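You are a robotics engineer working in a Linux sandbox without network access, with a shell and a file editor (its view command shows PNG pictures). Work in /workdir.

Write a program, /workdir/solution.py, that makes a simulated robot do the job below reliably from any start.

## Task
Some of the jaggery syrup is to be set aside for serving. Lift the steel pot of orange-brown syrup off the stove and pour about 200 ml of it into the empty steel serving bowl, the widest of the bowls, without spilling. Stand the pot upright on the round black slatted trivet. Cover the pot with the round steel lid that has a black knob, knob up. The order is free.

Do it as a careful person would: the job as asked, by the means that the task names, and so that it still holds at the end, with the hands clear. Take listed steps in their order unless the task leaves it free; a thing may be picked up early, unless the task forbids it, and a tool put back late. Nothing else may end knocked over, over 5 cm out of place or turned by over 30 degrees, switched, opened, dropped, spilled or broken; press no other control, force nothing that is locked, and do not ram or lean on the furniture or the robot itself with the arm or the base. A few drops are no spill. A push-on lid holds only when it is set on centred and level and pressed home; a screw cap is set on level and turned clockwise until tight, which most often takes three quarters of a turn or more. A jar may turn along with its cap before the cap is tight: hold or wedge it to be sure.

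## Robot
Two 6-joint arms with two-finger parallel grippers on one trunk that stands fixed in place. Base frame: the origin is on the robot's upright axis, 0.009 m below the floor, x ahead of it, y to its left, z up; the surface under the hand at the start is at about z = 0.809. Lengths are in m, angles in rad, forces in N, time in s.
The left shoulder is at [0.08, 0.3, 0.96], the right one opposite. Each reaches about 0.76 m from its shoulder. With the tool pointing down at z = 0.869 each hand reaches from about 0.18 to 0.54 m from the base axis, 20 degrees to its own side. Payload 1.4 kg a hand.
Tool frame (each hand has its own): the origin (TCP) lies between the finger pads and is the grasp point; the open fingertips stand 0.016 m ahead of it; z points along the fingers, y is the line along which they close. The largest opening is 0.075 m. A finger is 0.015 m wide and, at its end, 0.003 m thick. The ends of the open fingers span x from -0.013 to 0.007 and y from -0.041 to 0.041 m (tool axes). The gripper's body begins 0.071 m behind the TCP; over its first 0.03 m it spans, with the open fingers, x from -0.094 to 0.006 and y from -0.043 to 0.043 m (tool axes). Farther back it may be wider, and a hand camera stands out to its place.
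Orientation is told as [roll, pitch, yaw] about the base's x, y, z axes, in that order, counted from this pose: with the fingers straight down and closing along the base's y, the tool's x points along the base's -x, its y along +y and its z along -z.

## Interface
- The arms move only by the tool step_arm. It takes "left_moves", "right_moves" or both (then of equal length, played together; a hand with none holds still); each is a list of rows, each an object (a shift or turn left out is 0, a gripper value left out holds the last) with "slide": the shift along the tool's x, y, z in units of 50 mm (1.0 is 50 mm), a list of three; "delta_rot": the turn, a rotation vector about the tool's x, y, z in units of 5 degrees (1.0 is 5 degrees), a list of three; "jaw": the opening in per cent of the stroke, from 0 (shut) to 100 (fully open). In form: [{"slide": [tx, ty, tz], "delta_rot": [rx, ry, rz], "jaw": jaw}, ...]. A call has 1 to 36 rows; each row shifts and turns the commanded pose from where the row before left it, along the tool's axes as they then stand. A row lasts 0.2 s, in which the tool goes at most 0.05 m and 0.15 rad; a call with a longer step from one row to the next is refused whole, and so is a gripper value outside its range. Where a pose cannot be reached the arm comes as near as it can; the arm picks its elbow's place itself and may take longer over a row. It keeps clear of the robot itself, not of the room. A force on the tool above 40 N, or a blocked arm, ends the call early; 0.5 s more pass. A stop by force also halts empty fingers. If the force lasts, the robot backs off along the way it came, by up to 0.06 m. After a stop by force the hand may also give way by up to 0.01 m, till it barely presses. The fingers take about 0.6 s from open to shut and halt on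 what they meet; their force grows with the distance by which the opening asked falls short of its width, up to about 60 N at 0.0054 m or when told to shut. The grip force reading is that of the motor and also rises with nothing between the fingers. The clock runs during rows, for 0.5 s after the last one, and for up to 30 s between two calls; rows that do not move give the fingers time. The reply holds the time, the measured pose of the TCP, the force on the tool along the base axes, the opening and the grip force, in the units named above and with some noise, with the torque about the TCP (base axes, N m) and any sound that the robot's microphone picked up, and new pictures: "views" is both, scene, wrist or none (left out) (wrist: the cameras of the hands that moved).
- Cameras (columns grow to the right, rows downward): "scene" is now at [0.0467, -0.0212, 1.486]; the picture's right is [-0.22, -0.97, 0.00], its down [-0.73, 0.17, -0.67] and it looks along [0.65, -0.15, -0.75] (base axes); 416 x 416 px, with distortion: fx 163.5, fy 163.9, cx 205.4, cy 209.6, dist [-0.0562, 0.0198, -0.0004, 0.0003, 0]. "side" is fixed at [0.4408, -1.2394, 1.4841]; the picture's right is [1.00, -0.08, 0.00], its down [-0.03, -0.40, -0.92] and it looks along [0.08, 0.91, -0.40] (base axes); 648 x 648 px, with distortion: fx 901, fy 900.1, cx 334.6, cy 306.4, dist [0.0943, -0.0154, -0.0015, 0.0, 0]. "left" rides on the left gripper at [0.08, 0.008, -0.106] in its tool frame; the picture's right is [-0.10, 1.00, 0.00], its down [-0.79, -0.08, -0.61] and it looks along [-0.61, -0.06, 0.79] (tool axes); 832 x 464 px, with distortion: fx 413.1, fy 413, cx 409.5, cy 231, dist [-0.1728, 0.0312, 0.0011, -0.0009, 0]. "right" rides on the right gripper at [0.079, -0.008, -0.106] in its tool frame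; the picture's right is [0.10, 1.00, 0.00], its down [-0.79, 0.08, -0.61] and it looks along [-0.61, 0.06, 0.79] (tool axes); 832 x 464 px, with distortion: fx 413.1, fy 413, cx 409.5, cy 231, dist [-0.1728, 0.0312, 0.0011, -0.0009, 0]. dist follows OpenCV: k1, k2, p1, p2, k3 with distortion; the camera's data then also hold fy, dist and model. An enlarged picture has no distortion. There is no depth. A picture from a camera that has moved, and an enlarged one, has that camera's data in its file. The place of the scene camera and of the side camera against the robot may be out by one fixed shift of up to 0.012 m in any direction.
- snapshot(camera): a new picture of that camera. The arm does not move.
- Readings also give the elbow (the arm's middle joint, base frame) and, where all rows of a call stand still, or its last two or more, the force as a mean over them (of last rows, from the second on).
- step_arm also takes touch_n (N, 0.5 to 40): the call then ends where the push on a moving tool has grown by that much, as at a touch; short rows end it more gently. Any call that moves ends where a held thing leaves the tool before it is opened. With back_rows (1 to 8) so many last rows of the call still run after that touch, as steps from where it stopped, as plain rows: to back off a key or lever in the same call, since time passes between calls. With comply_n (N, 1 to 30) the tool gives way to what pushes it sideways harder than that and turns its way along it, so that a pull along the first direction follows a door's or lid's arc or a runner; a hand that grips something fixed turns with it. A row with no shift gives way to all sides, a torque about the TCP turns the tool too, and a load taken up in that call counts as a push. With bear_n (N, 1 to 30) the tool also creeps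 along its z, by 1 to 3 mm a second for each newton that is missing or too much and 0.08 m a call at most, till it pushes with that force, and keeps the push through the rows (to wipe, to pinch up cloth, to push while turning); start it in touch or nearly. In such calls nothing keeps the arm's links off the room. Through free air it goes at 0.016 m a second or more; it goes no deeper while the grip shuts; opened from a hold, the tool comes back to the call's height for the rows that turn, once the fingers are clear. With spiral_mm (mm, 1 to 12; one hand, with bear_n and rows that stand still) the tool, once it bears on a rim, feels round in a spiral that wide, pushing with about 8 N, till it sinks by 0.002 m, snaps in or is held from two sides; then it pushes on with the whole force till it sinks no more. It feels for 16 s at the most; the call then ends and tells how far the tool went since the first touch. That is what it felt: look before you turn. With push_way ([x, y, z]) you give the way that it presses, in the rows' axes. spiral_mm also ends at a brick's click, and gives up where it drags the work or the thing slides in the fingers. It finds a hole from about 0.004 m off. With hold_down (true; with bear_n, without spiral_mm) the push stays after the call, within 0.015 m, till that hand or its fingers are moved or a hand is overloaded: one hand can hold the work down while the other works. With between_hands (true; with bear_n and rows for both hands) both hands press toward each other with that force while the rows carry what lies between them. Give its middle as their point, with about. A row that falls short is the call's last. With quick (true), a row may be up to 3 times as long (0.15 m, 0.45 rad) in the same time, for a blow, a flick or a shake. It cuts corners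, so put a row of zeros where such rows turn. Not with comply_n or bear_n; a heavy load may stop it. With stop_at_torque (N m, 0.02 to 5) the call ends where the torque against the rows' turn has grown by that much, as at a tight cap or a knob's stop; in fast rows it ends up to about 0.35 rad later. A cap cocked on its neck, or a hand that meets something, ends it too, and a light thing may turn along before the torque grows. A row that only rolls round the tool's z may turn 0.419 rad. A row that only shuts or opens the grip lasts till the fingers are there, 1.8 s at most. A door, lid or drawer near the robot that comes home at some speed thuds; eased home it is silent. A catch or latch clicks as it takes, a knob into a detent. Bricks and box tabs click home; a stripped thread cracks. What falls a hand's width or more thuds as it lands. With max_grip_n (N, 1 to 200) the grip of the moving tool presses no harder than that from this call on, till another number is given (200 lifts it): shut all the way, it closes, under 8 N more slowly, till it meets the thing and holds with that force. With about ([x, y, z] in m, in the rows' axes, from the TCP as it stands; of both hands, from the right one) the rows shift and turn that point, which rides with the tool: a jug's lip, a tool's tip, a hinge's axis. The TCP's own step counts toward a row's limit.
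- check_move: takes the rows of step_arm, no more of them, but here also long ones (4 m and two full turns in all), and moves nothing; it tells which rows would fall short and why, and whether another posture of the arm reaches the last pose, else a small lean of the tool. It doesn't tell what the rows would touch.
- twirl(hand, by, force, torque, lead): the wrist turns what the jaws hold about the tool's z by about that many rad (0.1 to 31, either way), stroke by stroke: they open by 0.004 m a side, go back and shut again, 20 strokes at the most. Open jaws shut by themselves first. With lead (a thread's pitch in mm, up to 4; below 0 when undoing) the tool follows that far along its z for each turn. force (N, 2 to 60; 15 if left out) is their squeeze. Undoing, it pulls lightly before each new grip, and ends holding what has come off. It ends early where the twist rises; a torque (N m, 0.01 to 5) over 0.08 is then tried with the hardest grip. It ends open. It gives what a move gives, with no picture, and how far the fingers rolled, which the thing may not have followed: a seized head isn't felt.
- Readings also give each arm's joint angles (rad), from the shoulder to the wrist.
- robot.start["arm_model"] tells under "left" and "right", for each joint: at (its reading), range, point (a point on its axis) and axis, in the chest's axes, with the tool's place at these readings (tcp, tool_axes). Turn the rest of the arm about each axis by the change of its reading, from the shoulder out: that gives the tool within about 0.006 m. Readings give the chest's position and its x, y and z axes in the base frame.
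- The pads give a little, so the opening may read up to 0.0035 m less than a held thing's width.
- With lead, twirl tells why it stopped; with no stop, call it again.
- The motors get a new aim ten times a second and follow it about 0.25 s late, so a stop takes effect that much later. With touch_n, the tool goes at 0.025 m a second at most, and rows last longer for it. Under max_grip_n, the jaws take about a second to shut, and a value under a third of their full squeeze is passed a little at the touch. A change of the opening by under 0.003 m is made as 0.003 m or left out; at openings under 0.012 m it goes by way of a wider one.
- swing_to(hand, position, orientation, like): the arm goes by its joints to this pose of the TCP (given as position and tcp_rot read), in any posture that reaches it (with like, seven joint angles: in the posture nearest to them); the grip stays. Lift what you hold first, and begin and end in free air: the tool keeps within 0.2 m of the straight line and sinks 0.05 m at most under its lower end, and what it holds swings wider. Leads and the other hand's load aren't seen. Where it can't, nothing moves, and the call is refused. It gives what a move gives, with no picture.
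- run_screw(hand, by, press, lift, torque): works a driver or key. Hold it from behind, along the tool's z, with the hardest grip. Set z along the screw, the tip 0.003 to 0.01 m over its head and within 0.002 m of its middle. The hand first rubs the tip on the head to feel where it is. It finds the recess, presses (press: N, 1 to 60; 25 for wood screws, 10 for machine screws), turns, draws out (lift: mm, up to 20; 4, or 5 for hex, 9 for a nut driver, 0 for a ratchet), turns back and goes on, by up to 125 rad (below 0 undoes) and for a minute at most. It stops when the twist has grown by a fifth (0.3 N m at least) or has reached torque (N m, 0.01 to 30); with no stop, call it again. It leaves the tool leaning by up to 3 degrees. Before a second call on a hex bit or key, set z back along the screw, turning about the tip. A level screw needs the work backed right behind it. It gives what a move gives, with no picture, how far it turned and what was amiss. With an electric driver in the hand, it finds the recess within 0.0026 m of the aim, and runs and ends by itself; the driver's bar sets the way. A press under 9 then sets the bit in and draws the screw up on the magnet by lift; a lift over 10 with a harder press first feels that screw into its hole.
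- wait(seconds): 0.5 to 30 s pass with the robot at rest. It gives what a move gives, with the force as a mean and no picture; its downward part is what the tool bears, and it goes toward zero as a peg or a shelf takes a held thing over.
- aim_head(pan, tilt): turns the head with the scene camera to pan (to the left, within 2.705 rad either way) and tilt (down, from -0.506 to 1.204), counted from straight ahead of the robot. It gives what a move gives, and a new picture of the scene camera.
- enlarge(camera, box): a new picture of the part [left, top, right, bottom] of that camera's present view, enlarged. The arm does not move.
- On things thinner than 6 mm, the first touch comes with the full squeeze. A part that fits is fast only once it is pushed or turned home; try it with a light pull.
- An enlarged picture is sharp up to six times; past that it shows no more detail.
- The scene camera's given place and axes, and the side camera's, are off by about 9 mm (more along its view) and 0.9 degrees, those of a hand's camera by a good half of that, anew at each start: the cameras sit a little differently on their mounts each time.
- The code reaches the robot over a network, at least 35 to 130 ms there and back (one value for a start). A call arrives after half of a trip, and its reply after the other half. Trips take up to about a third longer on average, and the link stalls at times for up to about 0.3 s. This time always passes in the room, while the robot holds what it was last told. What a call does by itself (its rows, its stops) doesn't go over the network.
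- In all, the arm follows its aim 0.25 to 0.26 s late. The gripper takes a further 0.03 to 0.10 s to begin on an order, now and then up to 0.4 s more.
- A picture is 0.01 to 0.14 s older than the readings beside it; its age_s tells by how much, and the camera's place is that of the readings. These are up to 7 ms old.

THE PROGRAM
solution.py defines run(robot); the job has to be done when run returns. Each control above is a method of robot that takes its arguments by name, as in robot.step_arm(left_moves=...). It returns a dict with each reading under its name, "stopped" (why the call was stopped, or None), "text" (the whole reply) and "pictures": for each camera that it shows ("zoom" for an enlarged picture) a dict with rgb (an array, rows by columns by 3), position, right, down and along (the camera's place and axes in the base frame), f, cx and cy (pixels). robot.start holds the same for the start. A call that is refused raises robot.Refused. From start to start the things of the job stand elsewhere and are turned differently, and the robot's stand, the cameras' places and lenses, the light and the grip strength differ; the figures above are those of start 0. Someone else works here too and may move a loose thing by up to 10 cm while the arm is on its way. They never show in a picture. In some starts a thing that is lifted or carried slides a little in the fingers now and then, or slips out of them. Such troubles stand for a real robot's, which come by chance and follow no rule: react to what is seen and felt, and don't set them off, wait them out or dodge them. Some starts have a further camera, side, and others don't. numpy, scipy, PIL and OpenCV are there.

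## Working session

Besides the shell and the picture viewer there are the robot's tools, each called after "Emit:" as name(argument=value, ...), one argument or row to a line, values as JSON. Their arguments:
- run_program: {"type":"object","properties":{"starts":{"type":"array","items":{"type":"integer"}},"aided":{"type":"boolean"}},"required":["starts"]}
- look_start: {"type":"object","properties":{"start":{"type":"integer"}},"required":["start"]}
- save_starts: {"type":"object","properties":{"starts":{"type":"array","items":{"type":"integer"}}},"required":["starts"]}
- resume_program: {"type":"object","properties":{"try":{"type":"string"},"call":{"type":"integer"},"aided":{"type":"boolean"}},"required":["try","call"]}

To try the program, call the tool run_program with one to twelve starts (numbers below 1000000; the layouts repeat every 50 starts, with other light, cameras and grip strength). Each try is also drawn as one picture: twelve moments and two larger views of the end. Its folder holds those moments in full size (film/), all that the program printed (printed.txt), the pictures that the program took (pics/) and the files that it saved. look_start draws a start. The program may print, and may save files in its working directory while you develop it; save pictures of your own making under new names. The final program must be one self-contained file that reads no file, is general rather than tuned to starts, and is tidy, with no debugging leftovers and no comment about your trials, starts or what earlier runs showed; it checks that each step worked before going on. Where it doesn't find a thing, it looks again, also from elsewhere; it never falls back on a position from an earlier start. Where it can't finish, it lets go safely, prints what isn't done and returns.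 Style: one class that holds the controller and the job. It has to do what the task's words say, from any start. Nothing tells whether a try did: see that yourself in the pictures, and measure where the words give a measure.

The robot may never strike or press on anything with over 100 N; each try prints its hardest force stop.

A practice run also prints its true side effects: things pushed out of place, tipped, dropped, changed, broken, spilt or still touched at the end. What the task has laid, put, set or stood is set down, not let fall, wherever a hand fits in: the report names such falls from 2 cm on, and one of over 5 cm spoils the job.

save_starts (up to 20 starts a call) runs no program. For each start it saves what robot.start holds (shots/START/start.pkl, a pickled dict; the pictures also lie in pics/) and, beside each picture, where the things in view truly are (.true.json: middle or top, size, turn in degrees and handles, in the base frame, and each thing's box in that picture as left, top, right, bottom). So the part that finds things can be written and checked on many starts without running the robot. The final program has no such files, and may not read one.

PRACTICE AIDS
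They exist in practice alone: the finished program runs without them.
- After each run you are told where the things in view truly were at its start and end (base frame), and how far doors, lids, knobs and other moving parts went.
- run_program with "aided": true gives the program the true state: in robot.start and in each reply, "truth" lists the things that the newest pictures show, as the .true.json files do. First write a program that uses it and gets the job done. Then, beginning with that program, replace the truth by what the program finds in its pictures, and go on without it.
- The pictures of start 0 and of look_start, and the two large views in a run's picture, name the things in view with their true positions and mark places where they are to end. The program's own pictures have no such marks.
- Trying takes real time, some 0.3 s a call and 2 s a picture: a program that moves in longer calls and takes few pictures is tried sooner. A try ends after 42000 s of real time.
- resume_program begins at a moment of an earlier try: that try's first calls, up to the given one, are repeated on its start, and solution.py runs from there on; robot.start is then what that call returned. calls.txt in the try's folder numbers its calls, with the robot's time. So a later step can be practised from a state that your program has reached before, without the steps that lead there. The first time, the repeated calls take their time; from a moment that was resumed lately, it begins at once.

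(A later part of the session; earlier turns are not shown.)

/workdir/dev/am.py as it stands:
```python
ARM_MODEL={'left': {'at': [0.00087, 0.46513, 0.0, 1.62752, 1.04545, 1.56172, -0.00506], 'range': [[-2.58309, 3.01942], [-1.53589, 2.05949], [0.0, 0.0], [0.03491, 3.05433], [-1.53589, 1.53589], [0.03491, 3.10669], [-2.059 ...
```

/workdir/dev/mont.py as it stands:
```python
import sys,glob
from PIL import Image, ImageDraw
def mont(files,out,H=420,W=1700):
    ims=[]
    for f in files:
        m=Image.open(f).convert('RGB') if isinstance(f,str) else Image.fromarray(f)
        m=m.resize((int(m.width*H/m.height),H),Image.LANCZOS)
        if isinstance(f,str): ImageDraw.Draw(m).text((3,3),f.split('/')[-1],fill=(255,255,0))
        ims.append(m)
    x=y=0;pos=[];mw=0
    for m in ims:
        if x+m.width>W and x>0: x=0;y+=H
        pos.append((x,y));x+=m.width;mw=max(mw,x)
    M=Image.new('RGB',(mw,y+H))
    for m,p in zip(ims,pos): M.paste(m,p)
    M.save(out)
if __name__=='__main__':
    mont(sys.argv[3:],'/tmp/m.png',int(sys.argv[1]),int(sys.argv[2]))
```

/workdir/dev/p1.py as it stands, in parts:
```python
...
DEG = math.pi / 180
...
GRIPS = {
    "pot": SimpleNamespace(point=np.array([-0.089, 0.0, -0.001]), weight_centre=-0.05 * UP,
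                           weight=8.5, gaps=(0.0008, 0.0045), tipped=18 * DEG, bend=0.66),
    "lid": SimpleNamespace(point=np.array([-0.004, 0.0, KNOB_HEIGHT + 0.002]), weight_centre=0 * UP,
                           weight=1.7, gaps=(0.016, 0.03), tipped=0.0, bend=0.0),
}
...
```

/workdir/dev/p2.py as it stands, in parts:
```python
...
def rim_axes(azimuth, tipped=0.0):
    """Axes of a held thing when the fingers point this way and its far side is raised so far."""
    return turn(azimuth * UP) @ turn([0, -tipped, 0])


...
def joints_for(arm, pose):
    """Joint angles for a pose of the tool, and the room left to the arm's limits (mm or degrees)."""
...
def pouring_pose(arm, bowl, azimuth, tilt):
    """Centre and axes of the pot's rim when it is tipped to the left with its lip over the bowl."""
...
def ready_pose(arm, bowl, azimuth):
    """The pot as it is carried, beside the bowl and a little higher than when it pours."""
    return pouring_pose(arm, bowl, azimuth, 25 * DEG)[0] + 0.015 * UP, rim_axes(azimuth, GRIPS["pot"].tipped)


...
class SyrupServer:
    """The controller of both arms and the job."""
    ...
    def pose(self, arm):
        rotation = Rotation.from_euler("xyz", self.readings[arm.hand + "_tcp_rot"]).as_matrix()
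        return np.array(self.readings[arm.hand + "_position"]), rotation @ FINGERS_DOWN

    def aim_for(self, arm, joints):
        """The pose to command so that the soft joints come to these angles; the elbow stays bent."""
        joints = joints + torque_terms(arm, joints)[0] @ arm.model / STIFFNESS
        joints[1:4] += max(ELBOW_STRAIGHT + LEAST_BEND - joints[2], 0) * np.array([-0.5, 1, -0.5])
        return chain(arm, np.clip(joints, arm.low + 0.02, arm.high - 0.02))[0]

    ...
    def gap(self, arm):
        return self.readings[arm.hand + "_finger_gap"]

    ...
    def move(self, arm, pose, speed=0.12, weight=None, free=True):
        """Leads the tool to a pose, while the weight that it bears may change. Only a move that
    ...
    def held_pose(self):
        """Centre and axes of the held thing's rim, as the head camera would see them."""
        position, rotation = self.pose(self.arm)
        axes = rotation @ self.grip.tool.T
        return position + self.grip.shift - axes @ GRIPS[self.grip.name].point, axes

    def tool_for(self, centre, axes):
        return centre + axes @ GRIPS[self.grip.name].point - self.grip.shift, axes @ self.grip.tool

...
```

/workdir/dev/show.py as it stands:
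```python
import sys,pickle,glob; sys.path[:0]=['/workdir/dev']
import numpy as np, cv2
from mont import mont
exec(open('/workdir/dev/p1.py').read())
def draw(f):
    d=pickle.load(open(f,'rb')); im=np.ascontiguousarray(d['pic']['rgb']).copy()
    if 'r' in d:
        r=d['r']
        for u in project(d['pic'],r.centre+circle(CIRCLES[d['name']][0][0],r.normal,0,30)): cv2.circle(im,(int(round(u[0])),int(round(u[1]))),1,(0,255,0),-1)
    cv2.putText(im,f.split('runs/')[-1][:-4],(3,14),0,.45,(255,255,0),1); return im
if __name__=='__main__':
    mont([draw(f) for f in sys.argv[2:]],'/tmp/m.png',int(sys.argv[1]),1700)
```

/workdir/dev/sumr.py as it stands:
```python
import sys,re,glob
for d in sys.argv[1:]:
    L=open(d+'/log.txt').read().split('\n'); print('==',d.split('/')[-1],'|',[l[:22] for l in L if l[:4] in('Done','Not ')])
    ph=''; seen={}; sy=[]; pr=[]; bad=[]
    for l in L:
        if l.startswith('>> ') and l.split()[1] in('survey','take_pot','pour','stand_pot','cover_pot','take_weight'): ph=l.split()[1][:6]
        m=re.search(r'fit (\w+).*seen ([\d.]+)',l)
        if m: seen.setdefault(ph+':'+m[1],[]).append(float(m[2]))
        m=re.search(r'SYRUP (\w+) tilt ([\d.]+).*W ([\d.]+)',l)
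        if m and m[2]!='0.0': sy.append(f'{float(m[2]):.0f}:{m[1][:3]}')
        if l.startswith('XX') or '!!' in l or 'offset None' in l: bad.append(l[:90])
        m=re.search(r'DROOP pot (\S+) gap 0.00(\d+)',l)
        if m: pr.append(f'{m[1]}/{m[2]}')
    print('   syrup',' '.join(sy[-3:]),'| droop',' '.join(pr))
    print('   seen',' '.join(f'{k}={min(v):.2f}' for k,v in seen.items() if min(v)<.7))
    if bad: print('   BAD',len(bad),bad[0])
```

Emit:
run_program(
  starts=[150,65,178,69,70,23],
  aided=true,
)

```text
start 150: the program ran to its end; ended at 308 s after 191 calls; force stops 0; side effects: none; picture: runs/042_start150/film.png
truly, at the start (base frame, m): steel pot middle [0.808, -0.168, 0.977], turned -92.0 degrees; steel serving bowl middle [0.546, -0.411, 0.822], turned -116.0 degrees; trivet middle [0.563, -0.168, 0.802], turned 2.0 degrees; steel pot lid middle [0.407, 0.12, 0.808], turned 180.0 degrees; rear burner knob middle [0.65, -0.387, 0.85], turned to 0.0 degrees (shut 0.0, open 170.0); left burner knob middle [0.656, -0.222, 0.85], turned to 0.0 degrees (shut 0.0, open 170.0); wire strainer middle [0.667, 0.201, 0.819], turned -89.0 degrees; right burner knob middle [0.643, -0.551, 0.85], turned to 0.0 degrees (shut 0.0, open 170.0); pot tongs middle [0.764, 0.101, 0.8], turned -84.0 degrees; small steel bowl middle [0.82, 0.337, 0.814], turned -92.0 degrees; burner head middle [0.808, -0.168, 0.912], turned -92.0 degrees; pan support middle [0.81, -0.17, 0.919], turned -92.0 degrees; steel plate middle [0.74, 0.571, 0.805], turned -92.0 degrees; tongs arm middle [0.783, 0.088, 0.802], turned to 9.0 degrees (shut 0.0, open 32.0)
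truly, at the end (base frame, m): steel pot middle [0.555, -0.171, 0.847], turned -57.0 degrees; steel serving bowl middle [0.546, -0.411, 0.822], turned -116.0 degrees; trivet middle [0.563, -0.168, 0.802], turned 2.0 degrees; steel pot lid middle [0.554, -0.171, 0.894], turned 144.0 degrees
truly, parts that move: rear burner knob turns from 0 (shut) to 170 (open) degrees: 0 at the start, 0 to 0 on the way, 0 at the end; left burner knob turns from 0 (shut) to 170 (open) degrees: 0 at the start, 0 to 0 on the way, 0 at the end; right burner knob turns from 0 (shut) to 170 (open) degrees: 0 at the start, 0 to 0 on the way, 0 at the end; tongs arm turns from 0 (shut) to 32 (open) degrees: 9 at the start, 9 to 9 on the way, 9 at the end; left vessel cupboard door turns from 0 (shut) to 108 (open) degrees: 0 at the start, 0 to 0 on the way, 0 at the end
XX pour RuntimeError('the bowl is not where it was')
Done: about 198 ml are in the bowl, and the covered pot stands on the trivet.

start 65: the program ran to its end; ended at 492 s after 315 calls; force stops 0; side effects: spilled 325 ml or g; serving bowl was pushed out of place; something was spilt; picture: runs/042_start65/film.png
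truly, at the start (base frame, m): steel pot middle [0.713, 0.003, 0.98], turned -86.0 degrees; steel serving bowl middle [0.494, -0.211, 0.825], turned -60.0 degrees; trivet middle [0.364, -0.016, 0.805], turned 68.0 degrees; steel pot lid middle [0.317, 0.223, 0.811], turned -149.0 degrees; wire strainer middle [0.53, 0.352, 0.822], turned -83.0 degrees; rear burner knob middle [0.581, -0.233, 0.853], turned to 0.0 degrees (shut 0.0, open 170.0); right burner knob middle [0.593, -0.397, 0.853], turned to 0.0 degrees (shut 0.0, open 170.0); pot tongs middle [0.638, 0.264, 0.803], turned -78.0 degrees; tongs arm middle [0.658, 0.254, 0.805], turned to 9.0 degrees (shut 0.0, open 32.0); left burner knob middle [0.569, -0.068, 0.853], turned to 0.0 degrees (shut 0.0, open 170.0); small steel bowl middle [0.73, 0.39, 0.817], turned -86.0 degrees; pan support middle [0.747, -0.446, 0.922], turned -86.0 degrees; pressure cooker middle [0.727, -0.507, 1.001], turned -108.0 degrees; burner head middle [0.713, 0.003, 0.915], turned -86.0 degrees; pan support middle [0.715, 0.0, 0.922], turned -86.0 degrees; pan support middle [0.835, -0.215, 0.922], turned -86.0 degrees
truly, at the end (base frame, m): steel pot middle [0.408, -0.033, 0.85], turned 130.0 degrees; steel serving bowl middle [0.487, -0.329, 0.825], turned 47.0 degrees; trivet middle [0.357, -0.01, 0.805], turned 68.0 degrees; steel pot lid middle [0.317, 0.223, 0.811], turned -149.0 degrees
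truly, parts that move: rear burner knob turns from 0 (shut) to 170 (open) degrees: 0 at the start, 0 to 0 on the way, -0 at the end; right burner knob turns from 0 (shut) to 170 (open) degrees: 0 at the start, 0 to 0 on the way, 0 at the end; tongs arm turns from 0 (shut) to 32 (open) degrees: 9 at the start, 9 to 9 on the way, 9 at the end; left burner knob turns from 0 (shut) to 170 (open) degrees: 0 at the start, 0 to 0 on the way, -0 at the end
   !! 154 step_arm stopped in row 13 (left hand): the held thing left the tool; the commanded pose is now the measured one []
XX carry_over RuntimeError('the load left the fingers')
XX pour RuntimeError('the load left the fingers')
XX pour RuntimeError('no more syrup comes')
XX pour RuntimeError('no more syrup comes')
XX pour RuntimeError('no more syrup comes')
XX pour RuntimeError('no more syrup comes')
Not done, as no more syrup comes: pour the syrup, stand the pot on the trivet, cover the pot.

start 178: the program ran to its end; ended at 200 s after 137 calls; force stops 0; side effects: none; picture: runs/042_start178/film.png
truly, at the start (base frame, m): steel pot middle [0.77, 0.041, 0.976], turned -87.0 degrees; steel serving bowl middle [0.483, -0.243, 0.821], turned -80.0 degrees; trivet middle [0.54, 0.013, 0.801], turned -81.0 degrees; steel pot lid middle [0.347, 0.284, 0.807], turned 19.0 degrees; wire strainer middle [0.592, 0.394, 0.818], turned -84.0 degrees; right burner knob middle [0.645, -0.357, 0.849], turned to 0.0 degrees (shut 0.0, open 170.0); rear burner knob middle [0.635, -0.192, 0.849], turned to 0.0 degrees (shut 0.0, open 170.0); pot tongs middle [0.699, 0.304, 0.799], turned -79.0 degrees; tongs arm middle [0.719, 0.294, 0.801], turned to 9.0 degrees (shut 0.0, open 32.0); left burner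 knob middle [0.625, -0.027, 0.849], turned to 0.0 degrees (shut 0.0, open 170.0); pan support middle [0.797, -0.408, 0.918], turned -87.0 degrees; small steel bowl middle [0.73, 0.545, 0.813], turned -87.0 degrees; small steel bowl middle [0.793, 0.429, 0.813], turned -87.0 degrees; pressure cooker middle [0.777, -0.468, 0.997], turned -109.0 degrees
truly, at the end (base frame, m): steel pot middle [0.524, 0.012, 0.846], turned -63.0 degrees; steel serving bowl middle [0.483, -0.243, 0.821], turned -80.0 degrees; trivet middle [0.54, 0.013, 0.801], turned -81.0 degrees; steel pot lid middle [0.523, 0.011, 0.892], turned -9.0 degrees
truly, parts that move: right burner knob turns from 0 (shut) to 170 (open) degrees: 0 at the start, 0 to 0 on the way, 0 at the end; rear burner knob turns from 0 (shut) to 170 (open) degrees: 0 at the start, 0 to 0 on the way, 0 at the end; tongs arm turns from 0 (shut) to 32 (open) degrees: 9 at the start, 9 to 9 on the way, 9 at the end; left burner knob turns from 0 (shut) to 170 (open) degrees: 0 at the start, 0 to 0 on the way, 0 at the end; left vessel cupboard door turns from 0 (shut) to 108 (open) degrees: 0 at the start, 0 to 0 on the way, 0 at the end
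Done: about 204 ml are in the bowl, and the covered pot stands on the trivet.

start 69: the program ran to its end; ended at 184 s after 124 calls; force stops 0; side effects: none; picture: runs/042_start69/film.png
truly, at the start (base frame, m): steel pot middle [0.785, 0.07, 0.988], turned -83.0 degrees; steel serving bowl middle [0.575, -0.284, 0.834], turned -57.0 degrees; trivet middle [0.556, 0.024, 0.814], turned 47.0 degrees; steel pot lid middle [0.398, 0.272, 0.82], turned -91.0 degrees; wire strainer middle [0.587, 0.411, 0.831], turned -80.0 degrees; right burner knob middle [0.683, -0.335, 0.861], turned to 0.0 degrees (shut 0.0, open 170.0); rear burner knob middle [0.663, -0.172, 0.861], turned to 0.0 degrees (shut 0.0, open 170.0); pot tongs middle [0.698, 0.328, 0.812], turned -75.0 degrees; tongs arm middle [0.719, 0.319, 0.814], turned to 9.0 degrees (shut 0.0, open 32.0); left burner knob middle [0.644, -0.008, 0.861], turned to 0.0 degrees (shut 0.0, open 170.0); small steel bowl middle [0.716, 0.57, 0.826], turned -83.0 degrees; small steel bowl middle [0.784, 0.457, 0.826], turned -83.0 degrees; pan support middle [0.838, -0.377, 0.931], turned -83.0 degrees
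truly, at the end (base frame, m): steel pot middle [0.54, 0.02, 0.859], turned -60.0 degrees; steel serving bowl middle [0.575, -0.284, 0.834], turned -57.0 degrees; trivet middle [0.556, 0.024, 0.814], turned 47.0 degrees; steel pot lid middle [0.539, 0.02, 0.905], turned -116.0 degrees
truly, parts that move: right burner knob turns from 0 (shut) to 170 (open) degrees: 0 at the start, 0 to 0 on the way, 0 at the end; rear burner knob turns from 0 (shut) to 170 (open) degrees: 0 at the start, 0 to 0 on the way, 0 at the end; tongs arm turns from 0 (shut) to 32 (open) degrees: 9 at the start, 9 to 9 on the way, 9 at the end; left burner knob turns from 0 (shut) to 170 (open) degrees: 0 at the start, 0 to 0 on the way, 0 at the end; left vessel cupboard door turns from 0 (shut) to 108 (open) degrees: 0 at the start, 0 to 0 on the way, 0 at the end
Done: about 202 ml are in the bowl, and the covered pot stands on the trivet.

start 70: the program ran to its end; ended at 289 s after 187 calls; force stops 0; side effects: none; picture: runs/042_start70/film.png
truly, at the start (base frame, m): steel pot middle [0.671, -0.012, 0.973], turned -90.0 degrees; steel serving bowl middle [0.378, -0.229, 0.818], turned 147.0 degrees; trivet middle [0.311, -0.012, 0.799], turned -19.0 degrees; steel pot lid middle [0.382, 0.208, 0.804], turned -90.0 degrees; rear burner knob middle [0.521, -0.237, 0.846], turned to 0.0 degrees (shut 0.0, open 170.0); wire strainer middle [0.515, 0.35, 0.815], turned -87.0 degrees; right burner knob middle [0.521, -0.402, 0.846], turned to 0.0 degrees (shut 0.0, open 170.0); pot tongs middle [0.616, 0.255, 0.796], turned -82.0 degrees; tongs arm middle [0.635, 0.243, 0.798], turned to 9.0 degrees (shut 0.0, open 32.0); left burner knob middle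 [0.522, -0.072, 0.846], turned to 0.0 degrees (shut 0.0, open 170.0); pan support middle [0.671, -0.462, 0.915], turned -90.0 degrees; burner head middle [0.671, -0.462, 0.909], turned -90.0 degrees; small steel bowl middle [0.662, 0.493, 0.81], turned -90.0 degrees; small steel bowl middle [0.717, 0.373, 0.81], turned -90.0 degrees; pressure cooker middle [0.647, -0.521, 0.994], turned -112.0 degrees; pan support middle [0.776, -0.238, 0.915], turned -90.0 degrees
truly, at the end (base frame, m): steel pot middle [0.325, -0.015, 0.843], turned -73.0 degrees; steel serving bowl middle [0.378, -0.229, 0.818], turned 147.0 degrees; trivet middle [0.311, -0.012, 0.799], turned -19.0 degrees; steel pot lid middle [0.322, -0.014, 0.89], turned -128.0 degrees
truly, parts that move: rear burner knob turns from 0 (shut) to 170 (open) degrees: 0 at the start, 0 to 0 on the way, 0 at the end; right burner knob turns from 0 (shut) to 170 (open) degrees: 0 at the start, 0 to 0 on the way, 0 at the end; tongs arm turns from 0 (shut) to 32 (open) degrees: 9 at the start, 9 to 9 on the way, 9 at the end; left burner knob turns from 0 (shut) to 170 (open) degrees: 0 at the start, 0 to 0 on the way, 0 at the end; left vessel cupboard door turns from 0 (shut) to 108 (open) degrees: 0 at the start, 0 to 0 on the way, 0 at the end
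XX take_lid RuntimeError('the load left the fingers')
XX cover_pot RuntimeError('the load left the fingers')
   !! 138 step_arm stopped in row 6 (left hand): the held thing left the tool; the commanded pose is now the measured one []
XX take_lid RuntimeError('the load left the fingers')
XX cover_pot RuntimeError('the load left the fingers')
XX take_lid RuntimeError('the lid is not where it was')
XX cover_pot RuntimeError('the lid is not where it was')
Done: about 200 ml are in the bowl, and the covered pot stands on the trivet.

start 23: the program ran to its end; ended at 216 s after 139 calls; force stops 0; side effects: none; picture: runs/042_start23/film.png
truly, at the start (base frame, m): steel pot middle [0.747, 0.076, 0.975], turned -84.0 degrees; steel serving bowl middle [0.466, -0.202, 0.82], turned -95.0 degrees; trivet middle [0.342, 0.07, 0.801], turned 131.0 degrees; steel pot lid middle [0.355, 0.36, 0.806], turned -40.0 degrees; wire strainer middle [0.551, 0.419, 0.817], turned -81.0 degrees; right burner knob middle [0.642, -0.328, 0.848], turned to 0.0 degrees (shut 0.0, open 170.0); rear burner knob middle [0.624, -0.164, 0.848], turned to 0.0 degrees (shut 0.0, open 170.0); pot tongs middle [0.663, 0.335, 0.798], turned -76.0 degrees; tongs arm middle [0.683, 0.326, 0.8], turned to 9.0 degrees (shut 0.0, open 32.0); left burner knob middle [0.605, 0.0, 0.848], turned to 0.0 degrees (shut 0.0, open 170.0); small steel bowl middle [0.75, 0.464, 0.812], turned -84.0 degrees; small steel bowl middle [0.682, 0.577, 0.812], turned -84.0 degrees; pan support middle [0.797, -0.371, 0.917], turned -84.0 degrees; burner head middle [0.747, 0.076, 0.91], turned -84.0 degrees; pan support middle [0.749, 0.074, 0.917], turned -84.0 degrees; pressure cooker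 middle [0.78, -0.432, 0.996], turned -106.0 degrees
truly, at the end (base frame, m): steel pot middle [0.351, 0.065, 0.845], turned -79.0 degrees; steel serving bowl middle [0.466, -0.202, 0.82], turned -95.0 degrees; trivet middle [0.342, 0.07, 0.801], turned 131.0 degrees; steel pot lid middle [0.35, 0.065, 0.892], turned -92.0 degrees
truly, parts that move: right burner knob turns from 0 (shut) to 170 (open) degrees: 0 at the start, 0 to 0 on the way, 0 at the end; rear burner knob turns from 0 (shut) to 170 (open) degrees: 0 at the start, 0 to 0 on the way, 0 at the end; tongs arm turns from 0 (shut) to 32 (open) degrees: 9 at the start, 9 to 9 on the way, 9 at the end; left burner knob turns from 0 (shut) to 170 (open) degrees: 0 at the start, 0 to 0 on the way, 0 at the end; left vessel cupboard door turns from 0 (shut) to 108 (open) degrees: 0 at the start, 0 to 0 on the way, 0 at the end
Done: about 205 ml are in the bowl, and the covered pot stands on the trivet.
```

```bash
cd /workdir; cp dev/p1.py dev/p1_v7.py; cp dev/p2.py dev/p2_v7.py; python3 dev/sumr.py runs/042_* | cut -c1-330; awk '/#155 /{exit} {print}' runs/042_start65/log.txt | grep "^>> \(grasp\|put_back\|carry\|tip\|stand\)\|XX\|DROOP\|!!\|SYRUP" | cut -c1-110 | sed 's/DROOP pot/D/; s/np.float64//' | paste -sd'|' | sed 's/>> grasp/\n>> grasp/g; s/  */ /g'
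```

```text
== 042_start150 | ['Done: about 198 ml are']
   syrup 38:Non 38:Non 38:198 | droop 4/26 4/26 4/26 2/26 2/26 3/29 3/29 3/29 3/29 4/29 4/29 5/29 4/29 4/29 4/29 4/29 4/26 4/26 4/26 4/26 4/26 4/26 5/26 4/26 3/26 3/26 5/26 3/26 4/26 4/26 3/26 3/26
   seen take_p:pot=0.49 take_w:pot=0.59 stand_:trivet=0.32 take_w:bowl=0.17 pour:bowl=0.20 pour:pot=0.50 cover_:lid=0.64 take_w:lid=0.64
   BAD 1 XX pour RuntimeError('the bowl is not where it was')
== 042_start178 | ['Done: about 204 ml are']
   syrup 38:174 39:191 39:204 | droop 4/29 4/29 4/29 3/29 3/29 1/29 1/29 1/29 1/29 1/29 1/29 1/26 1/26 0/26 1/26 1/26 0/26 3/26 1/26 -1/26 -2/26
   seen take_p:pot=0.43 stand_:trivet=0.36 stand_:pot=0.36 cover_:lid=0.62 take_w:lid=0.53
== 042_start23 | ['Done: about 205 ml are']
   syrup 39:184 39:195 39:205 | droop 5/3 5/3 4/28 4/28 3/3 3/3 2/28 2/28 2/28 2/28 2/28 2/28 2/28 2/28 2/28 1/28 1/28 1/28 1/28 3/28 2/28 0/28
   seen take_p:pot=0.49 stand_:trivet=0.45 cover_:lid=0.66 take_w:lid=0.55
== 042_start65 | ['Not done, as no more s']
   syrup 75:144 75:142 75:144 | droop 7/35 7/35 7/35 7/35 7/35 4/3 4/3 4/3 5/32 4/3 4/28 4/28 9/35 9/37 9/35 9/35 9/35 9/35 9/32 9/32 9/32 9/32 9/32 9/32 9/32 9/32 9/32 9/32 9/32 9/44 2/25 4/25 5/25 6/25 6/25 5/25 4/25 4/25 4/25 4/25 4/25 4/25 4/25 4/25 4/23 4/23 4/23 4/23 4/23 3/23 3/23 4/23 3/25 4/25 5/25 5/25 4/23 4/23 4/23 4
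   seen take_p:pot=0.43 take_w:pot=0.15 take_w:bowl=0.13 pour:bowl=0.09 pour:pot=0.11
   BAD 10 XX take_pot RuntimeError('the pot pries the fingers open')
== 042_start69 | ['Done: about 202 ml are']
   syrup 38:178 38:188 38:202 | droop 4/27 4/27 4/27 4/27 4/27 3/27 3/27 3/27 3/27 3/27 3/27 2/27 2/27 2/27 2/23 2/23 3/23 1/23 1/27
   seen take_p:pot=0.44 take_w:bowl=0.57 stand_:trivet=0.37 cover_:lid=0.58
== 042_start70 | ['Done: about 200 ml are']
   syrup 38:169 39:191 39:200 | droop 4/27 3/27 3/27 3/27 4/27 3/27 2/27 2/27 2/27 2/27 2/27 2/27 2/27 2/27 2/27 1/27 1/27 4/27 4/27 1/27 1/27
   seen take_p:pot=0.49 take_w:pot=0.62 cover_:lid=0.65 take_w:lid=0.61
   BAD 9    !! 97 step_arm None ["left hand out of reach, approached as far as the arm can: row 9 (

>> grasp # 28 ['pot', (-0.35779249665883756)]| D 7 gap 0.0035 force 49.5| D 7 gap 0.0035 force 49.6| D 7 gap 0.0035 force 50.2| D 7 gap 0.0035 force 50.1|>> put_back # 45 []| D 7 gap 0.0035 force 49.9|XX take_pot RuntimeError('the pot pries the fingers open')|XX pour RuntimeError('the pot pries the fingers open')|
>> grasp # 66 ['pot', (-0.4799655442984406)]| D 4 gap 0.003 force 49.9| D 4 gap 0.003 force 50.3|>> carry_over # 74 [(-0.6741143208556)]| D 4 gap 0.003 force 49.8| D 5 gap 0.0032 force 50.1| D 4 gap 0.003 force 50.1| #81 SYRUP None tilt 24.4 t 135.4 W 8.7| D 4 gap 0.0028 force 49.9| #83 SYRUP None tilt 26.4 t 137.3 W 8.12| D 4 gap 0.0028 force 49.9| #85 SYRUP None tilt 28.4 t 139.2 W 8.42| D 9 gap 0.0035 force 50.0| #87 SYRUP None tilt 30.4 t 141.2 W 8.3| D 9 gap 0.0037 force 49.9| #89 SYRUP 71 tilt 32.4 t 144.7 W 5.6| D 9 gap 0.0035 force 50.3| #91 SYRUP 83 tilt 34.0 t 148.7 W 3.61| D 9 gap 0.0035 force 49.7| #93 SYRUP 85 tilt 35.5 t 152.1 W 2.85| D 9 gap 0.0035 force 50.4| #95 SYRUP 85 tilt 36.8 t 155.0 W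 2.43| D 9 gap 0.0035 force 50.1| #97 SYRUP 86 tilt 38.2 t 157.9 W 2.05| D 9 gap 0.0032 force 49.8| #99 SYRUP 85 tilt 39.6 t 160.7 W 1.79| D 9 gap 0.0032 force 50.0| #101 SYRUP 85 tilt 41.0 t 163.5 W 1.48| D 9 gap 0.0032 force 50.0| #103 SYRUP 82 tilt 42.4 t 166.4 W 1.49| D 9 gap 0.0032 force 50.2| #105 SYRUP 82 tilt 43.8 t 169.0 W 1.51| D 9 gap 0.0032 force 50.2| #107 SYRUP 82 tilt 45.3 t 171.9 W 1.51| D 9 gap 0.0032 force 49.7| #109 SYRUP 83 tilt 46.7 t 174.9 W 1.58| D 9 gap 0.0032 force 49.9| #111 SYRUP 91 tilt 48.1 t 177.5 W 1.04| D 9 gap 0.0032 force 50.5| #113 SYRUP 91 tilt 49.4 t 180.2 W 0.41| D 9 gap 0.0032 force 50.1| #115 SYRUP 94 tilt 50.7 t 183.1 W 0.29| D 9 gap 0.0032 force 49.8| #117 SYRUP 94 tilt 52.0 t 186.2 W 0.17| D 9 gap 0.0032 force 49.6| #119 SYRUP 86 tilt 53.2 t 189.1 W 0.26|>> tip_back # 121 [(-0.6741143208556)]|XX pour RuntimeError('the bowl is not where it was')|>> carry_over # 124 [-0.4197386779566668]| D 9 gap 0.0044 force 49.8| #152 SYRUP 75 tilt 54.6 t 219.5 W 4.37|>> carry_over # 153 [(-0.5488086012578022)]| !! 154 step_arm stopped in row 13 (left hand): the held thing left the tool; the commanded pose is now the |XX carry_over RuntimeError('the load left the fingers')|XX pour RuntimeError('the load left the fingers')| #159 SYRUP 53 tilt 54.6 t 227.4 W 0.0|
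>> grasp # 171 ['pot', (-0.4799655442984406)]| D 2 gap 0.0025 force 50.0| D 4 gap 0.0025 force 50.5|>> carry_over # 179 [-0.4197386779566668]| D 5 gap 0.0025 force 49.8|>> carry_over # 183 [(-1.1701305205160475)]| D 6 gap 0.0025 force 50.6| D 6 gap 0.0025 force 50.1| D 5 gap 0.0025 force 49.8| #189 SYRUP 48 tilt 54.6 t 283.9 W 4.25| D 4 gap 0.0025 force 50.4| #191 SYRUP 51 tilt 54.9 t 286.5 W 3.78| D 4 gap 0.0025 force 49.3| #193 SYRUP 39 tilt 56.8 t 288.5 W 3.78| D 4 gap 0.0025 force 50.1| #195 SYRUP 45 tilt 58.8 t 290.3 W 3.81| D 4 gap 0.0025 force 50.1| #197 SYRUP 60 tilt 60.7 t 292.4 W 3.77| D 4 gap 0.0025 force 50.2| #199 SYRUP 68 tilt 62.5 t 294.2 W 3.71| D 4 gap 0.0025 force 49.3| #201 SYRUP 83 tilt 64.1 t 296.1 W 3.5| D 4 gap 0.0025 force 49.4| #203 SYRUP 89 tilt 65.5 t 297.9 W 3.5| D 4 gap 0.0025 force 49.4| #205 SYRUP 92 tilt 66.8 t 299.6 W 3.45| D 4 gap 0.0023 force 49.9| #207 SYRUP 110 tilt 68.1 t 301.2 W 3.51| D 4 gap 0.0023 force 50.5| #209 SYRUP 110 tilt 69.2 t 302.9 W 3.32| D 4 gap 0.0023 force 50.0| #211 SYRUP 110 tilt 70.2 t 304.5 W 3.29| D 4 gap 0.0023 force 50.3| #213 SYRUP 115 tilt 71.2 t 306.2 W 3.34| D 4 gap 0.0023 force 50.4| #215 SYRUP 123 tilt 72.2 t 307.9 W 3.24| D 3 gap 0.0023 force 49.6| #217 SYRUP 129 tilt 73.0 t 309.5 W 3.22| D 3 gap 0.0023 force 49.7| #219 SYRUP 131 tilt 73.8 t 311.4 W 3.01| D 4 gap 0.0023 force 49.8| #221 SYRUP 129 tilt 74.5 t 313.2 W 3.0|>> tip_back # 221 [(-1.1701305205160475)]|XX pour RuntimeError('no more syrup comes')|>> carry_over # 224 [-0.4197386779566668]| D 3 gap 0.0025 force 49.9| #229 SYRUP 144 tilt 74.5 t 329.4 W 3.37|>> carry_over # 229 [-0.4197386779566668]| D 4 gap 0.0025 force 50.3|>> carry_over # 232 [(-1.5191561335921042)]| D 5 gap 0.0025 force 49.6| D 5 gap 0.0025 force 50.0| D 4 gap 0.0023 force 50.0|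 #238 SYRUP 142 tilt 74.5 t 346.2 W 4.24| D 4 gap 0.0023 force 49.6| #240 SYRUP None tilt 74.5 t 349.6 W 4.07| D 4 gap 0.0023 force 50.2| #242 SYRUP None tilt 74.5 t 351.9 W 4.21| D 4 gap 0.0023 force 49.6| #244 SYRUP None tilt 74.6 t 354.3 W 4.29|>> tip_back # 244 [(-1.5191561335921042)]|XX pour RuntimeError('no more syrup comes')|>> carry_over # 247 [-0.4197386779566668]| D 4 gap 0.0025 force 49.9| #252 SYRUP 146 tilt 74.6 t 372.2 W 4.02|>> carry_over # 252 [-0.4197386779566668]| D 4 gap 0.0025 force 50.4|>> carry_over # 255 [(-1.588889078309426)]| D 6 gap 0.0023 force 50.2| D 6 gap 0.0023 force 50.2| D 6 gap 0.0023 force 50.7| #261 SYRUP 144 tilt 74.6 t 389.2 W 4.23| D 6 gap 0.0023 force 50.2| #263 SYRUP 142 tilt 74.6 t 392.2 W 3.82| D 6 gap 0.0023 force 50.3| #265 SYRUP 141 tilt 74.6 t 395.1 W 3.37| D 6 gap 0.0023 force 49.9| #267 SYRUP 146 tilt 74.7 t 398.0 W 2.9|>> tip_back # 267 [(-1.588889078309426)]|XX pour RuntimeError('no more syrup comes')|>> carry_over # 270 [-0.4197386779566668]| D 5 gap 0.0023 force 50.6| #277 SYRUP 146 tilt 74.7 t 418.0 W 4.33|>> carry_over # 277 [-0.4197386779566668]| D 5 gap 0.0023 force 50.0|>> carry_over # 280 [(-1.609712443727895)]| D 6 gap 0.0023 force 50.0| D 6 gap 0.0023 force 49.8| D 6 gap 0.0023 force 49.7| #286 SYRUP 142 tilt 74.7 t 434.9 W 4.82| D 6 gap 0.0023 force 50.5| #288 SYRUP 142 tilt 74.7 t 437.9 W 4.33| D 6 gap 0.0023 force 50.0| #290 SYRUP 144 tilt 74.7 t 441.0 W 3.84| D 6 gap 0.0023 force 50.1| #292 SYRUP 142 tilt 74.8 t 444.0 W 3.24|>> tip_back # 292 [(-1.609712443727895)]|XX pour RuntimeError('no more syrup comes')|>> carry_over # 295 [-0.4197386779566668]| D 6 gap 0.0023 force 49.8| #302 SYRUP 144 tilt 74.8 t 464.4 W 4.89|>> put_back # 302 []|>> carry_over # 302 [(-0.4799655442984406)]| D 6 gap 0.0023 force 50.0|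 D 6 gap 0.0023 force 49.7
```

```bash
cd /workdir && grep "#8[3-9] \|#9[0-3] " runs/042_start65/log.txt | grep -v SYRUP | cut -c1-175; python3 dev/show.py 420 runs/042_start65/f0{85,87,89,91}_pot.pkl
```

```text
  #83 fit bowl [0.484 -0.2004 0.8741] d [-0 -0 -0] n [-0 0] lean 0.0 seen 0.75 TRUE [0.494, -0.211, 0.825] tilt 0 yaw -60.0 [0.798, 0.852]
  #83 fit pot [0.457 -0.2893 1.0051] d [0 0 0] n [6.3 26.6] lean 27.5 seen 0.80 TRUE [0.46, -0.316, 0.951] tilt 28 yaw -100.0 [0.874, 1.028]
    #84 mv l t139.2 to [0.398 -0.243 0.98] room 18 bend 1.28 err [1 1 -6] dq [-0.1 0.3 0.1 0.5 -0 0] s [-1 -1 1 1 -1 1] W 8.4 F [2.0, -4.6, -12.0] gap 0.0028
  #85 fit bowl [0.484 -0.2003 0.8741] d [0 0 -0] n [-0 0] lean 0.0 seen 0.74 TRUE [0.494, -0.211, 0.825] tilt 0 yaw -60.0 [0.798, 0.852]
  #85 fit pot [0.4566 -0.2891 0.9938] d [-2 -2 0] n [8 26.4] lean 27.7 seen 0.81 TRUE [0.458, -0.315, 0.94] tilt 28 yaw -99.0 [0.86, 1.021]
    #86 mv l t141.2 to [0.4 -0.24 0.979] room 17 bend 1.29 err [0 1 3] dq [-0 -0.2 0.1 -0.8 0.3 2.2] s [-1 -1 1 -1 -1 1] W 8.3 F [2.3, -5.7, -12.2] gap 0.0035
  #87 fit bowl [0.484 -0.2003 0.8741] d [-0 0 -0] n [0 0] lean 0.0 seen 0.56 TRUE [0.494, -0.211, 0.825] tilt 0 yaw -60.0 [0.798, 0.852]
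  #87 fit pot [0.4678 -0.2659 1.0294] d [9 19 24] n [9 32] lean 33.6 seen 0.24 TRUE [0.481, -0.27, 0.916] tilt 31 yaw -57.0 [0.82, 1.012]
  #87 fit pot [0.4801 -0.2427 0.9701] d [21 42 -35] n [12.3 27.3] lean 30.4 seen 0.85 TRUE [0.481, -0.27, 0.916] tilt 31 yaw -57.0 [0.82, 1.012]
    #88 mv l t144.7 to [0.378 -0.285 1.008] room 20 bend 0.99 err [-2 5 46] dq [0.1 -2.1 -1.1 -5.5 0.4 1] s [1 1 -1 1 1 -1] W 5.6 F [-1.4, 5.4, -5.1] gap 0.0037
  #89 fit bowl [0.4839 -0.2006 0.8741] d [-0 -0 0] n [-0 0] lean 0.0 seen 0.50 TRUE [0.494, -0.211, 0.825] tilt 0 yaw -60.0 [0.798, 0.852]
  #89 fit pot [0.4424 -0.2768 1.0475] d [-13 -1 -11] n [4.5 40.9] lean 41.3 seen 0.20 TRUE [0.398, -0.251, 0.948] tilt 47 yaw 7.0 [0.832, 1.064]
  #89 fit pot [0.4051 -0.2999 1.0225] d [-51 -24 -36] n [13 34.4] lean 37.4 seen 0.21 TRUE [0.398, -0.251, 0.948] tilt 47 yaw 7.0 [0.832, 1.064]
  #89 fit pot [0.4136 -0.2872 1.0342] d [-39 -1 -10] n [12.4 32.9] lean 35.7 seen 0.15 TRUE [0.398, -0.251, 0.948] tilt 47 yaw 7.0 [0.832, 1.064]
  #89 fit pot [0.4378 -0.2944 1.0161] d [-8 -0 -14] n [25.9 22.5] lean 35.5 seen 0.19 TRUE [0.398, -0.251, 0.948] tilt 47 yaw 7.0 [0.832, 1.064]
  #89 fit pot [0.4025 -0.2654 1.071] d [-54 -2 0] n [-3.4 47.3] lean 47.5 seen 0.15 TRUE [0.398, -0.251, 0.948] tilt 47 yaw 7.0 [0.832, 1.064]
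    #90 mv l t148.7 to [0.378 -0.285 1.007] room 20 bend 0.99 err [-1 3 27] dq [0 -1 -0.5 -4.1 0 -0.5] s [0 1 1 1 -1 0] W 3.6 F [-1.1, 0.4, -2.9] gap 0.0035
  #91 fit bowl [0.4838 -0.2005 0.8741] d [-0 0 0] n [-0 0] lean 0.0 seen 0.50 TRUE [0.494, -0.211, 0.825] tilt 0 yaw -60.0 [0.798, 0.852]
  #91 fit pot [0.4655 -0.2697 1.0347] d [8 9 -1] n [7.3 39] lean 39.9 seen 0.25 TRUE [0.399, -0.246, 0.932] tilt 42 yaw 9.0 [0.82, 1.043]
  #91 fit pot [0.3838 -0.2674 1.0326] d [-73 11 -3] n [9 38.9] lean 40.3 seen 0.19 TRUE [0.399, -0.246, 0.932] tilt 42 yaw 9.0 [0.82, 1.043]
  #91 fit pot [0.4814 -0.2773 1.0327] d [28 11 11] n [17.6 28] lean 33.9 seen 0.30 TRUE [0.399, -0.246, 0.932] tilt 42 yaw 9.0 [0.82, 1.043]
  #91 fit pot [0.4528 -0.275 0.9983] d [5 21 -8] n [27.5 20.4] lean 35.4 seen 0.18 TRUE [0.399, -0.246, 0.932] tilt 42 yaw 9.0 [0.82, 1.043]
  #91 fit pot [0.4298 -0.2713 1.0425] d [-28 -5 -7] n [-2.7 45.1] lean 45.2 seen 0.24 TRUE [0.399, -0.246, 0.932] tilt 42 yaw 9.0 [0.82, 1.043]
    #92 mv l t152.1 to [0.379 -0.284 1.007] room 19 bend 0.99 err [-1 0 11] dq [0.1 -0.3 -0.4 -1.5 -0.1 -0.5] s [-1 1 1 1 1 1] W 2.9 F [-1.7, 4.2, -1.1] gap 0.0035
  #93 fit bowl [0.4839 -0.2006 0.8741] d [0 -0 0] n [-0 0] lean 0.0 seen 0.54 TRUE [0.494, -0.211, 0.825] tilt 0 yaw -60.0 [0.798, 0.852]
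  #93 fit pot [0.4588 -0.2824 1.036] d [1 -1 19] n [9.1 35.2] lean 36.7 seen 0.23 TRUE [0.398, -0.245, 0.917] tilt 41 yaw 10.0 [0.806, 1.028]
  #93 fit pot [0.3941 -0.2819 0.9983] d [-64 -0 -18] n [10.6 36.1] lean 38.2 seen 0.23 TRUE [0.398, -0.245, 0.917] tilt 41 yaw 10.0 [0.806, 1.028]
  #93 fit pot [0.4184 -0.2957 0.9884] d [-36 -5 -14] n [14 27.6] lean 31.5 seen 0.21 TRUE [0.398, -0.245, 0.917] tilt 41 yaw 10.0 [0.806, 1.028]
  #93 fit pot [0.4458 -0.2736 0.9752] d [-2 25 -12] n [28.7 18.2] lean 34.9 seen 0.16 TRUE [0.398, -0.245, 0.917] tilt 41 yaw 10.0 [0.806, 1.028]
  #93 fit pot [0.4686 -0.2711 1.0249] d [9 -1 -5] n [0.3 43.6] lean 43.6 seen 0.24 TRUE [0.398, -0.245, 0.917] tilt 41 yaw 10.0 [0.806, 1.028]
```

View /tmp/m.png

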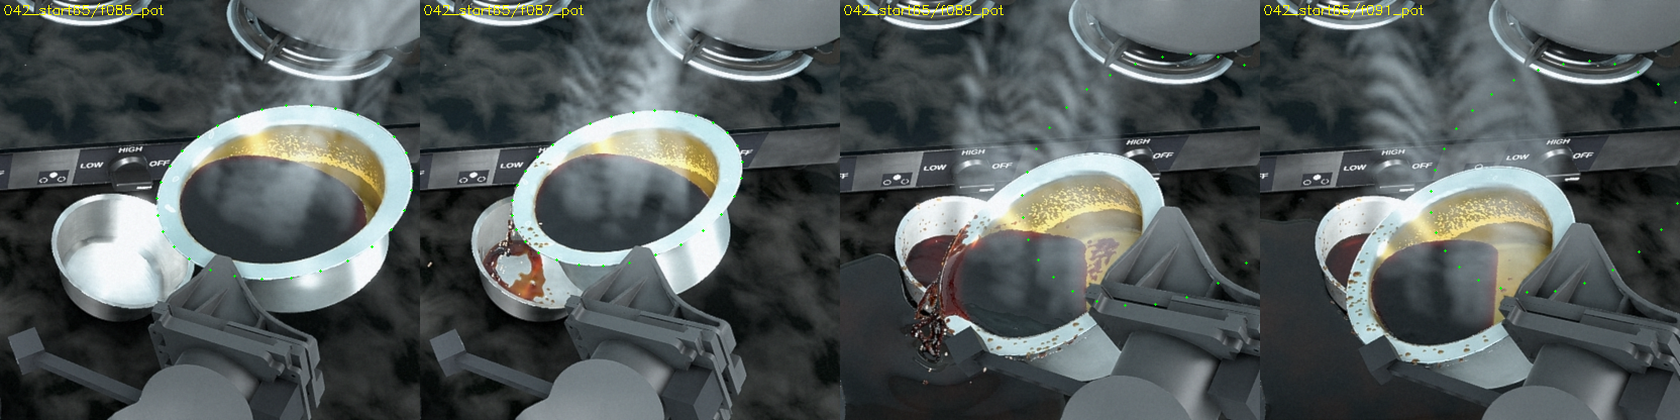

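```bash
cd /workdir && python3 - <<'E'
import re,glob,numpy as np
out=[]
for d in sorted(glob.glob('runs/0[234]*_*')):
    try: T=open(d+'/log.txt').read()
    except: continue
    L=T.split('\n'); idx=[i for i,l in enumerate(L) if 'SYRUP' in l]
    if len(idx)<6: continue
    seg='\n'.join(L[idx[0]-2:idx[min(len(idx)-2,14)]])
    D=re.findall(r'DROOP pot (\S+) gap (\S+) force (\S+)',seg)
    if not D: continue
    Y=re.findall(r'fit pot.*yaw (\S+)',seg)
    out.append((float(D[0][2]),d[5:],D[0][0],D[0][1],' '.join(str(int(float(y)-float(Y[0]))) for y in Y[:14])))
for o in sorted(out): print(*o)
E
ls dev; cat dev/exp_regrasp.py dev/nopour.py
```

```text
49.6 032_start103 4 0.0029 0 0 0 0 -1 -1 -1 0 -1 -1 -1 -1 -1 -1
49.8 032_start53 4 0.003 0 -1 -1 0 -1 -1 0 -1 0 0 0 0 0 0
50.0 032_start58 2 0.0028 0 3 3 3 3 3 3 3 3 3 4 4
50.0 032_start72 5 0.0029 0 0 6 7 8 8 8 9 9 9 9 10 10
50.1 032_start8 3 0.0027 0 0 0 0 -1 -1 -2 -1 -1 -1 0 0 0 -1
50.1 042_start65 4 0.003 0 0 1 43 43 107 107 107 107 107 109 109 109 109
50.9 032_start13 4 0.003 0 0 0 1 1 0 0 0 0 1 1 1 1
52.1 042_start23 2 0.0028 0 0 0 0 0 0 0 0 0 0 0 0 0
52.2 038_start73 4 0.0029 0 0 1 2 2 2 3 3 4 4 4 4 5
53.6 041_start171 4 0.0028 0 0 0 0 1 1 1 0 1 1 2 1 2 1
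53.8 032_start61 2 0.0027 0 -1 -1 -1 -2 -2 -2 -2 -2 -2 -2 -2 -2
54.1 038_start21 6 0.0031 0 0 1 1 1 1 1 1 2 2 3 3 3
55.0 032_start7 3 0.0029 0 0 1 0 0 0 0 0 0 0 0 0 1
55.1 038_start168 4 0.0027 0 0 0 1 2 2 2 3 4 4 4 4 4 4
56.1 042_start178 1 0.0029 0 0 1 0 1 1 1 1 1 1 0 1
59.3 042_start70 2 0.0027 0 -1 0 -1 0 0 0 0 0 0
59.7 042_start150 4 0.0029 0 1 1 1 2 40 -4 -5 3 3 3 3 4 4
60.0 039_start150 4 0.0029 0 40 -4 -5 1 40 -5 -5 2 40 -4 -5 2 40
60.0 042_start69 3 0.0027 0 0 1 1 0 0 1 1 0 0 1
60.1 041_start150 4 0.0026 0 0 0 1 1 2 2 3 4 4 5 5 5
am.py
bodymap.py
bowlroom.py
e1.py
e2.py
e3.py
e4.py
ed.py
exp_az.py
exp_body.py
exp_c.py
exp_col.py
exp_force.py
exp_lid.py
exp_regrasp.py
exp_sing.py
exp_yaw.py
falsepos.py
fpred.py
fstat.py
geo.py
hook.py
lay.py
lev.py
lib.py
mk.sh
mont.py
names.py
nopour.py
p1.py
p1_v1.py
p1_v2.py
p1_v3.py
p1_v4.py
p1_v5.py
p1_v6.py
p1_v7.py
p2.py
p2_v1.py
p2_v2.py
p2_v3.py
p2_v4.py
p2_v5.py
p2_v6.py
p2_v7.py
plan.py
plan2.py
plan3.py
plan4.py
plan5.py
show.py
sumr.py
t_ik.py
t_k.py
t_vis.py
t_w.py
t_w2.py

def _nop(self, bowl, azimuth): self.poured = 200.0; self.steepest_tilt = 25 * DEG
SyrupServer.tip_till_full = _nop
FIRM_GAP = 0.002

def _nop(self, bowl, azimuth): self.poured = 200.0; self.steepest_tilt = 25 * DEG
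SyrupServer.tip_till_full = _nop
```

```bash
cd /workdir && grep "#7[6-9] \|#80 " runs/042_start65/log.txt | cut -c1-170; cat > dev/exp_tors.py <<'E'

def run(robot):
    global POUR_ANGLES
    np.set_printoptions(precision=3,suppress=True)
    st=dict(robot.start); st.setdefault('arm_model',ARM_MODEL); st.setdefault('chest position',[0,0,.9598])
    S=SyrupServer(SimpleNamespace(start=st)); S.robot=robot; arm=S.arms[0]
    spec=GRIPS['pot']; p,R=S.pose(arm); tool=rim_axes(AZ,18*DEG).T@R
    arm.load_centre=(spec.weight_centre-spec.point)@tool; arm.model[0]=8.4; arm.doubt[0,0]=.1
    arm.aim=S.aim_for(arm,joints_for(arm,(p,R))[0])
    S.grip=SimpleNamespace(name='pot',tool=tool,first_tool=tool,shift=np.zeros(3))
    POUR_ANGLES=(0,1),(112,112)
    bowl=S.held_pose()[0]-ready_pose(arm,np.zeros(3),AZ)[0]
    POUR_ANGLES=(0,1),(PHI,PHI)
    def look():
        r=robot.enlarge(camera='scene',box=[170,120,330,280]); t=[t for t in r['truth'] if t['name']=='steel pot'][0]
        return t['yaw'],t['tilt']
    for t in (24,27,TILT): S.move(arm,S.tool_for(*pouring_pose(arm,bowl,AZ,t*DEG)),.08)
    y0=look()[0]; out=[]
    print('room',joints_for(arm,S.pose(arm))[1],y0)
    for k,G in enumerate(range(50,24,-2)):
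        S.readings=robot.step_arm(left_moves=[{'jaw':0}]*2,max_grip_n=G)
        S.move(arm,S.tool_for(*pouring_pose(arm,bowl,AZ,(TILT-2*(k%2==0))*DEG)),.08)
        y,t=look(); print(G,S.readings['left_grip_force'],y-y0,t,S.gap(arm),end=' | ')
        if abs(y-y0)>20: break
E
mk(){ cat dev/p1.py dev/p2.py dev/am.py dev/exp_tors.py > solution.py; echo "$1" >> solution.py; }; mk "AZ=-0.674; PHI=132; TILT=30"
```

```text
    #76 mv l t129.0 to [0.401 -0.247 1.062] room 8 bend 1.18 err [0 -1 2] dq [-0.1 -0.2 -0.1 0.4 -0.3 -0.1] s [1 1 -1 1 1 -1] W 8.5 F [-2.4, 9.0, -7.2] gap 0.003
  #77 fit pot [0.4583 -0.2931 1.0957] d [1 -1 -4] n [-15.2 9.6] lean 18.1 seen 0.94 TRUE [0.476, -0.31, 1.039] tilt 18 yaw -99.0 [0.966, 1.111]
    #78 mv l t131.8 to [0.4 -0.245 0.982] room 4 bend 1.19 err [-1 -1 1] dq [0.1 -0.2 -0.1 0.5 0.3 -0.4] s [1 1 -1 -1 1 1] W 8.6 F [-5.0, 13.1, -2.5] gap 0.0032
  #79 fit pot [0.4549 -0.2927 1.0139] d [-1 -2 -1] n [-13.5 10.5] lean 17.2 seen 0.89 TRUE [0.472, -0.31, 0.957] tilt 17 yaw -103.0 [0.886, 1.028]
    #80 mv l t135.4 to [0.396 -0.244 0.98] room 19 bend 1.27 err [1 2 -6] dq [-0.2 0.4 0.4 -0.3 -0.1 0.5] s [1 -1 1 1 0 1] W 8.7 F [-0.5, 0.3, -10.1] gap 0.003
```

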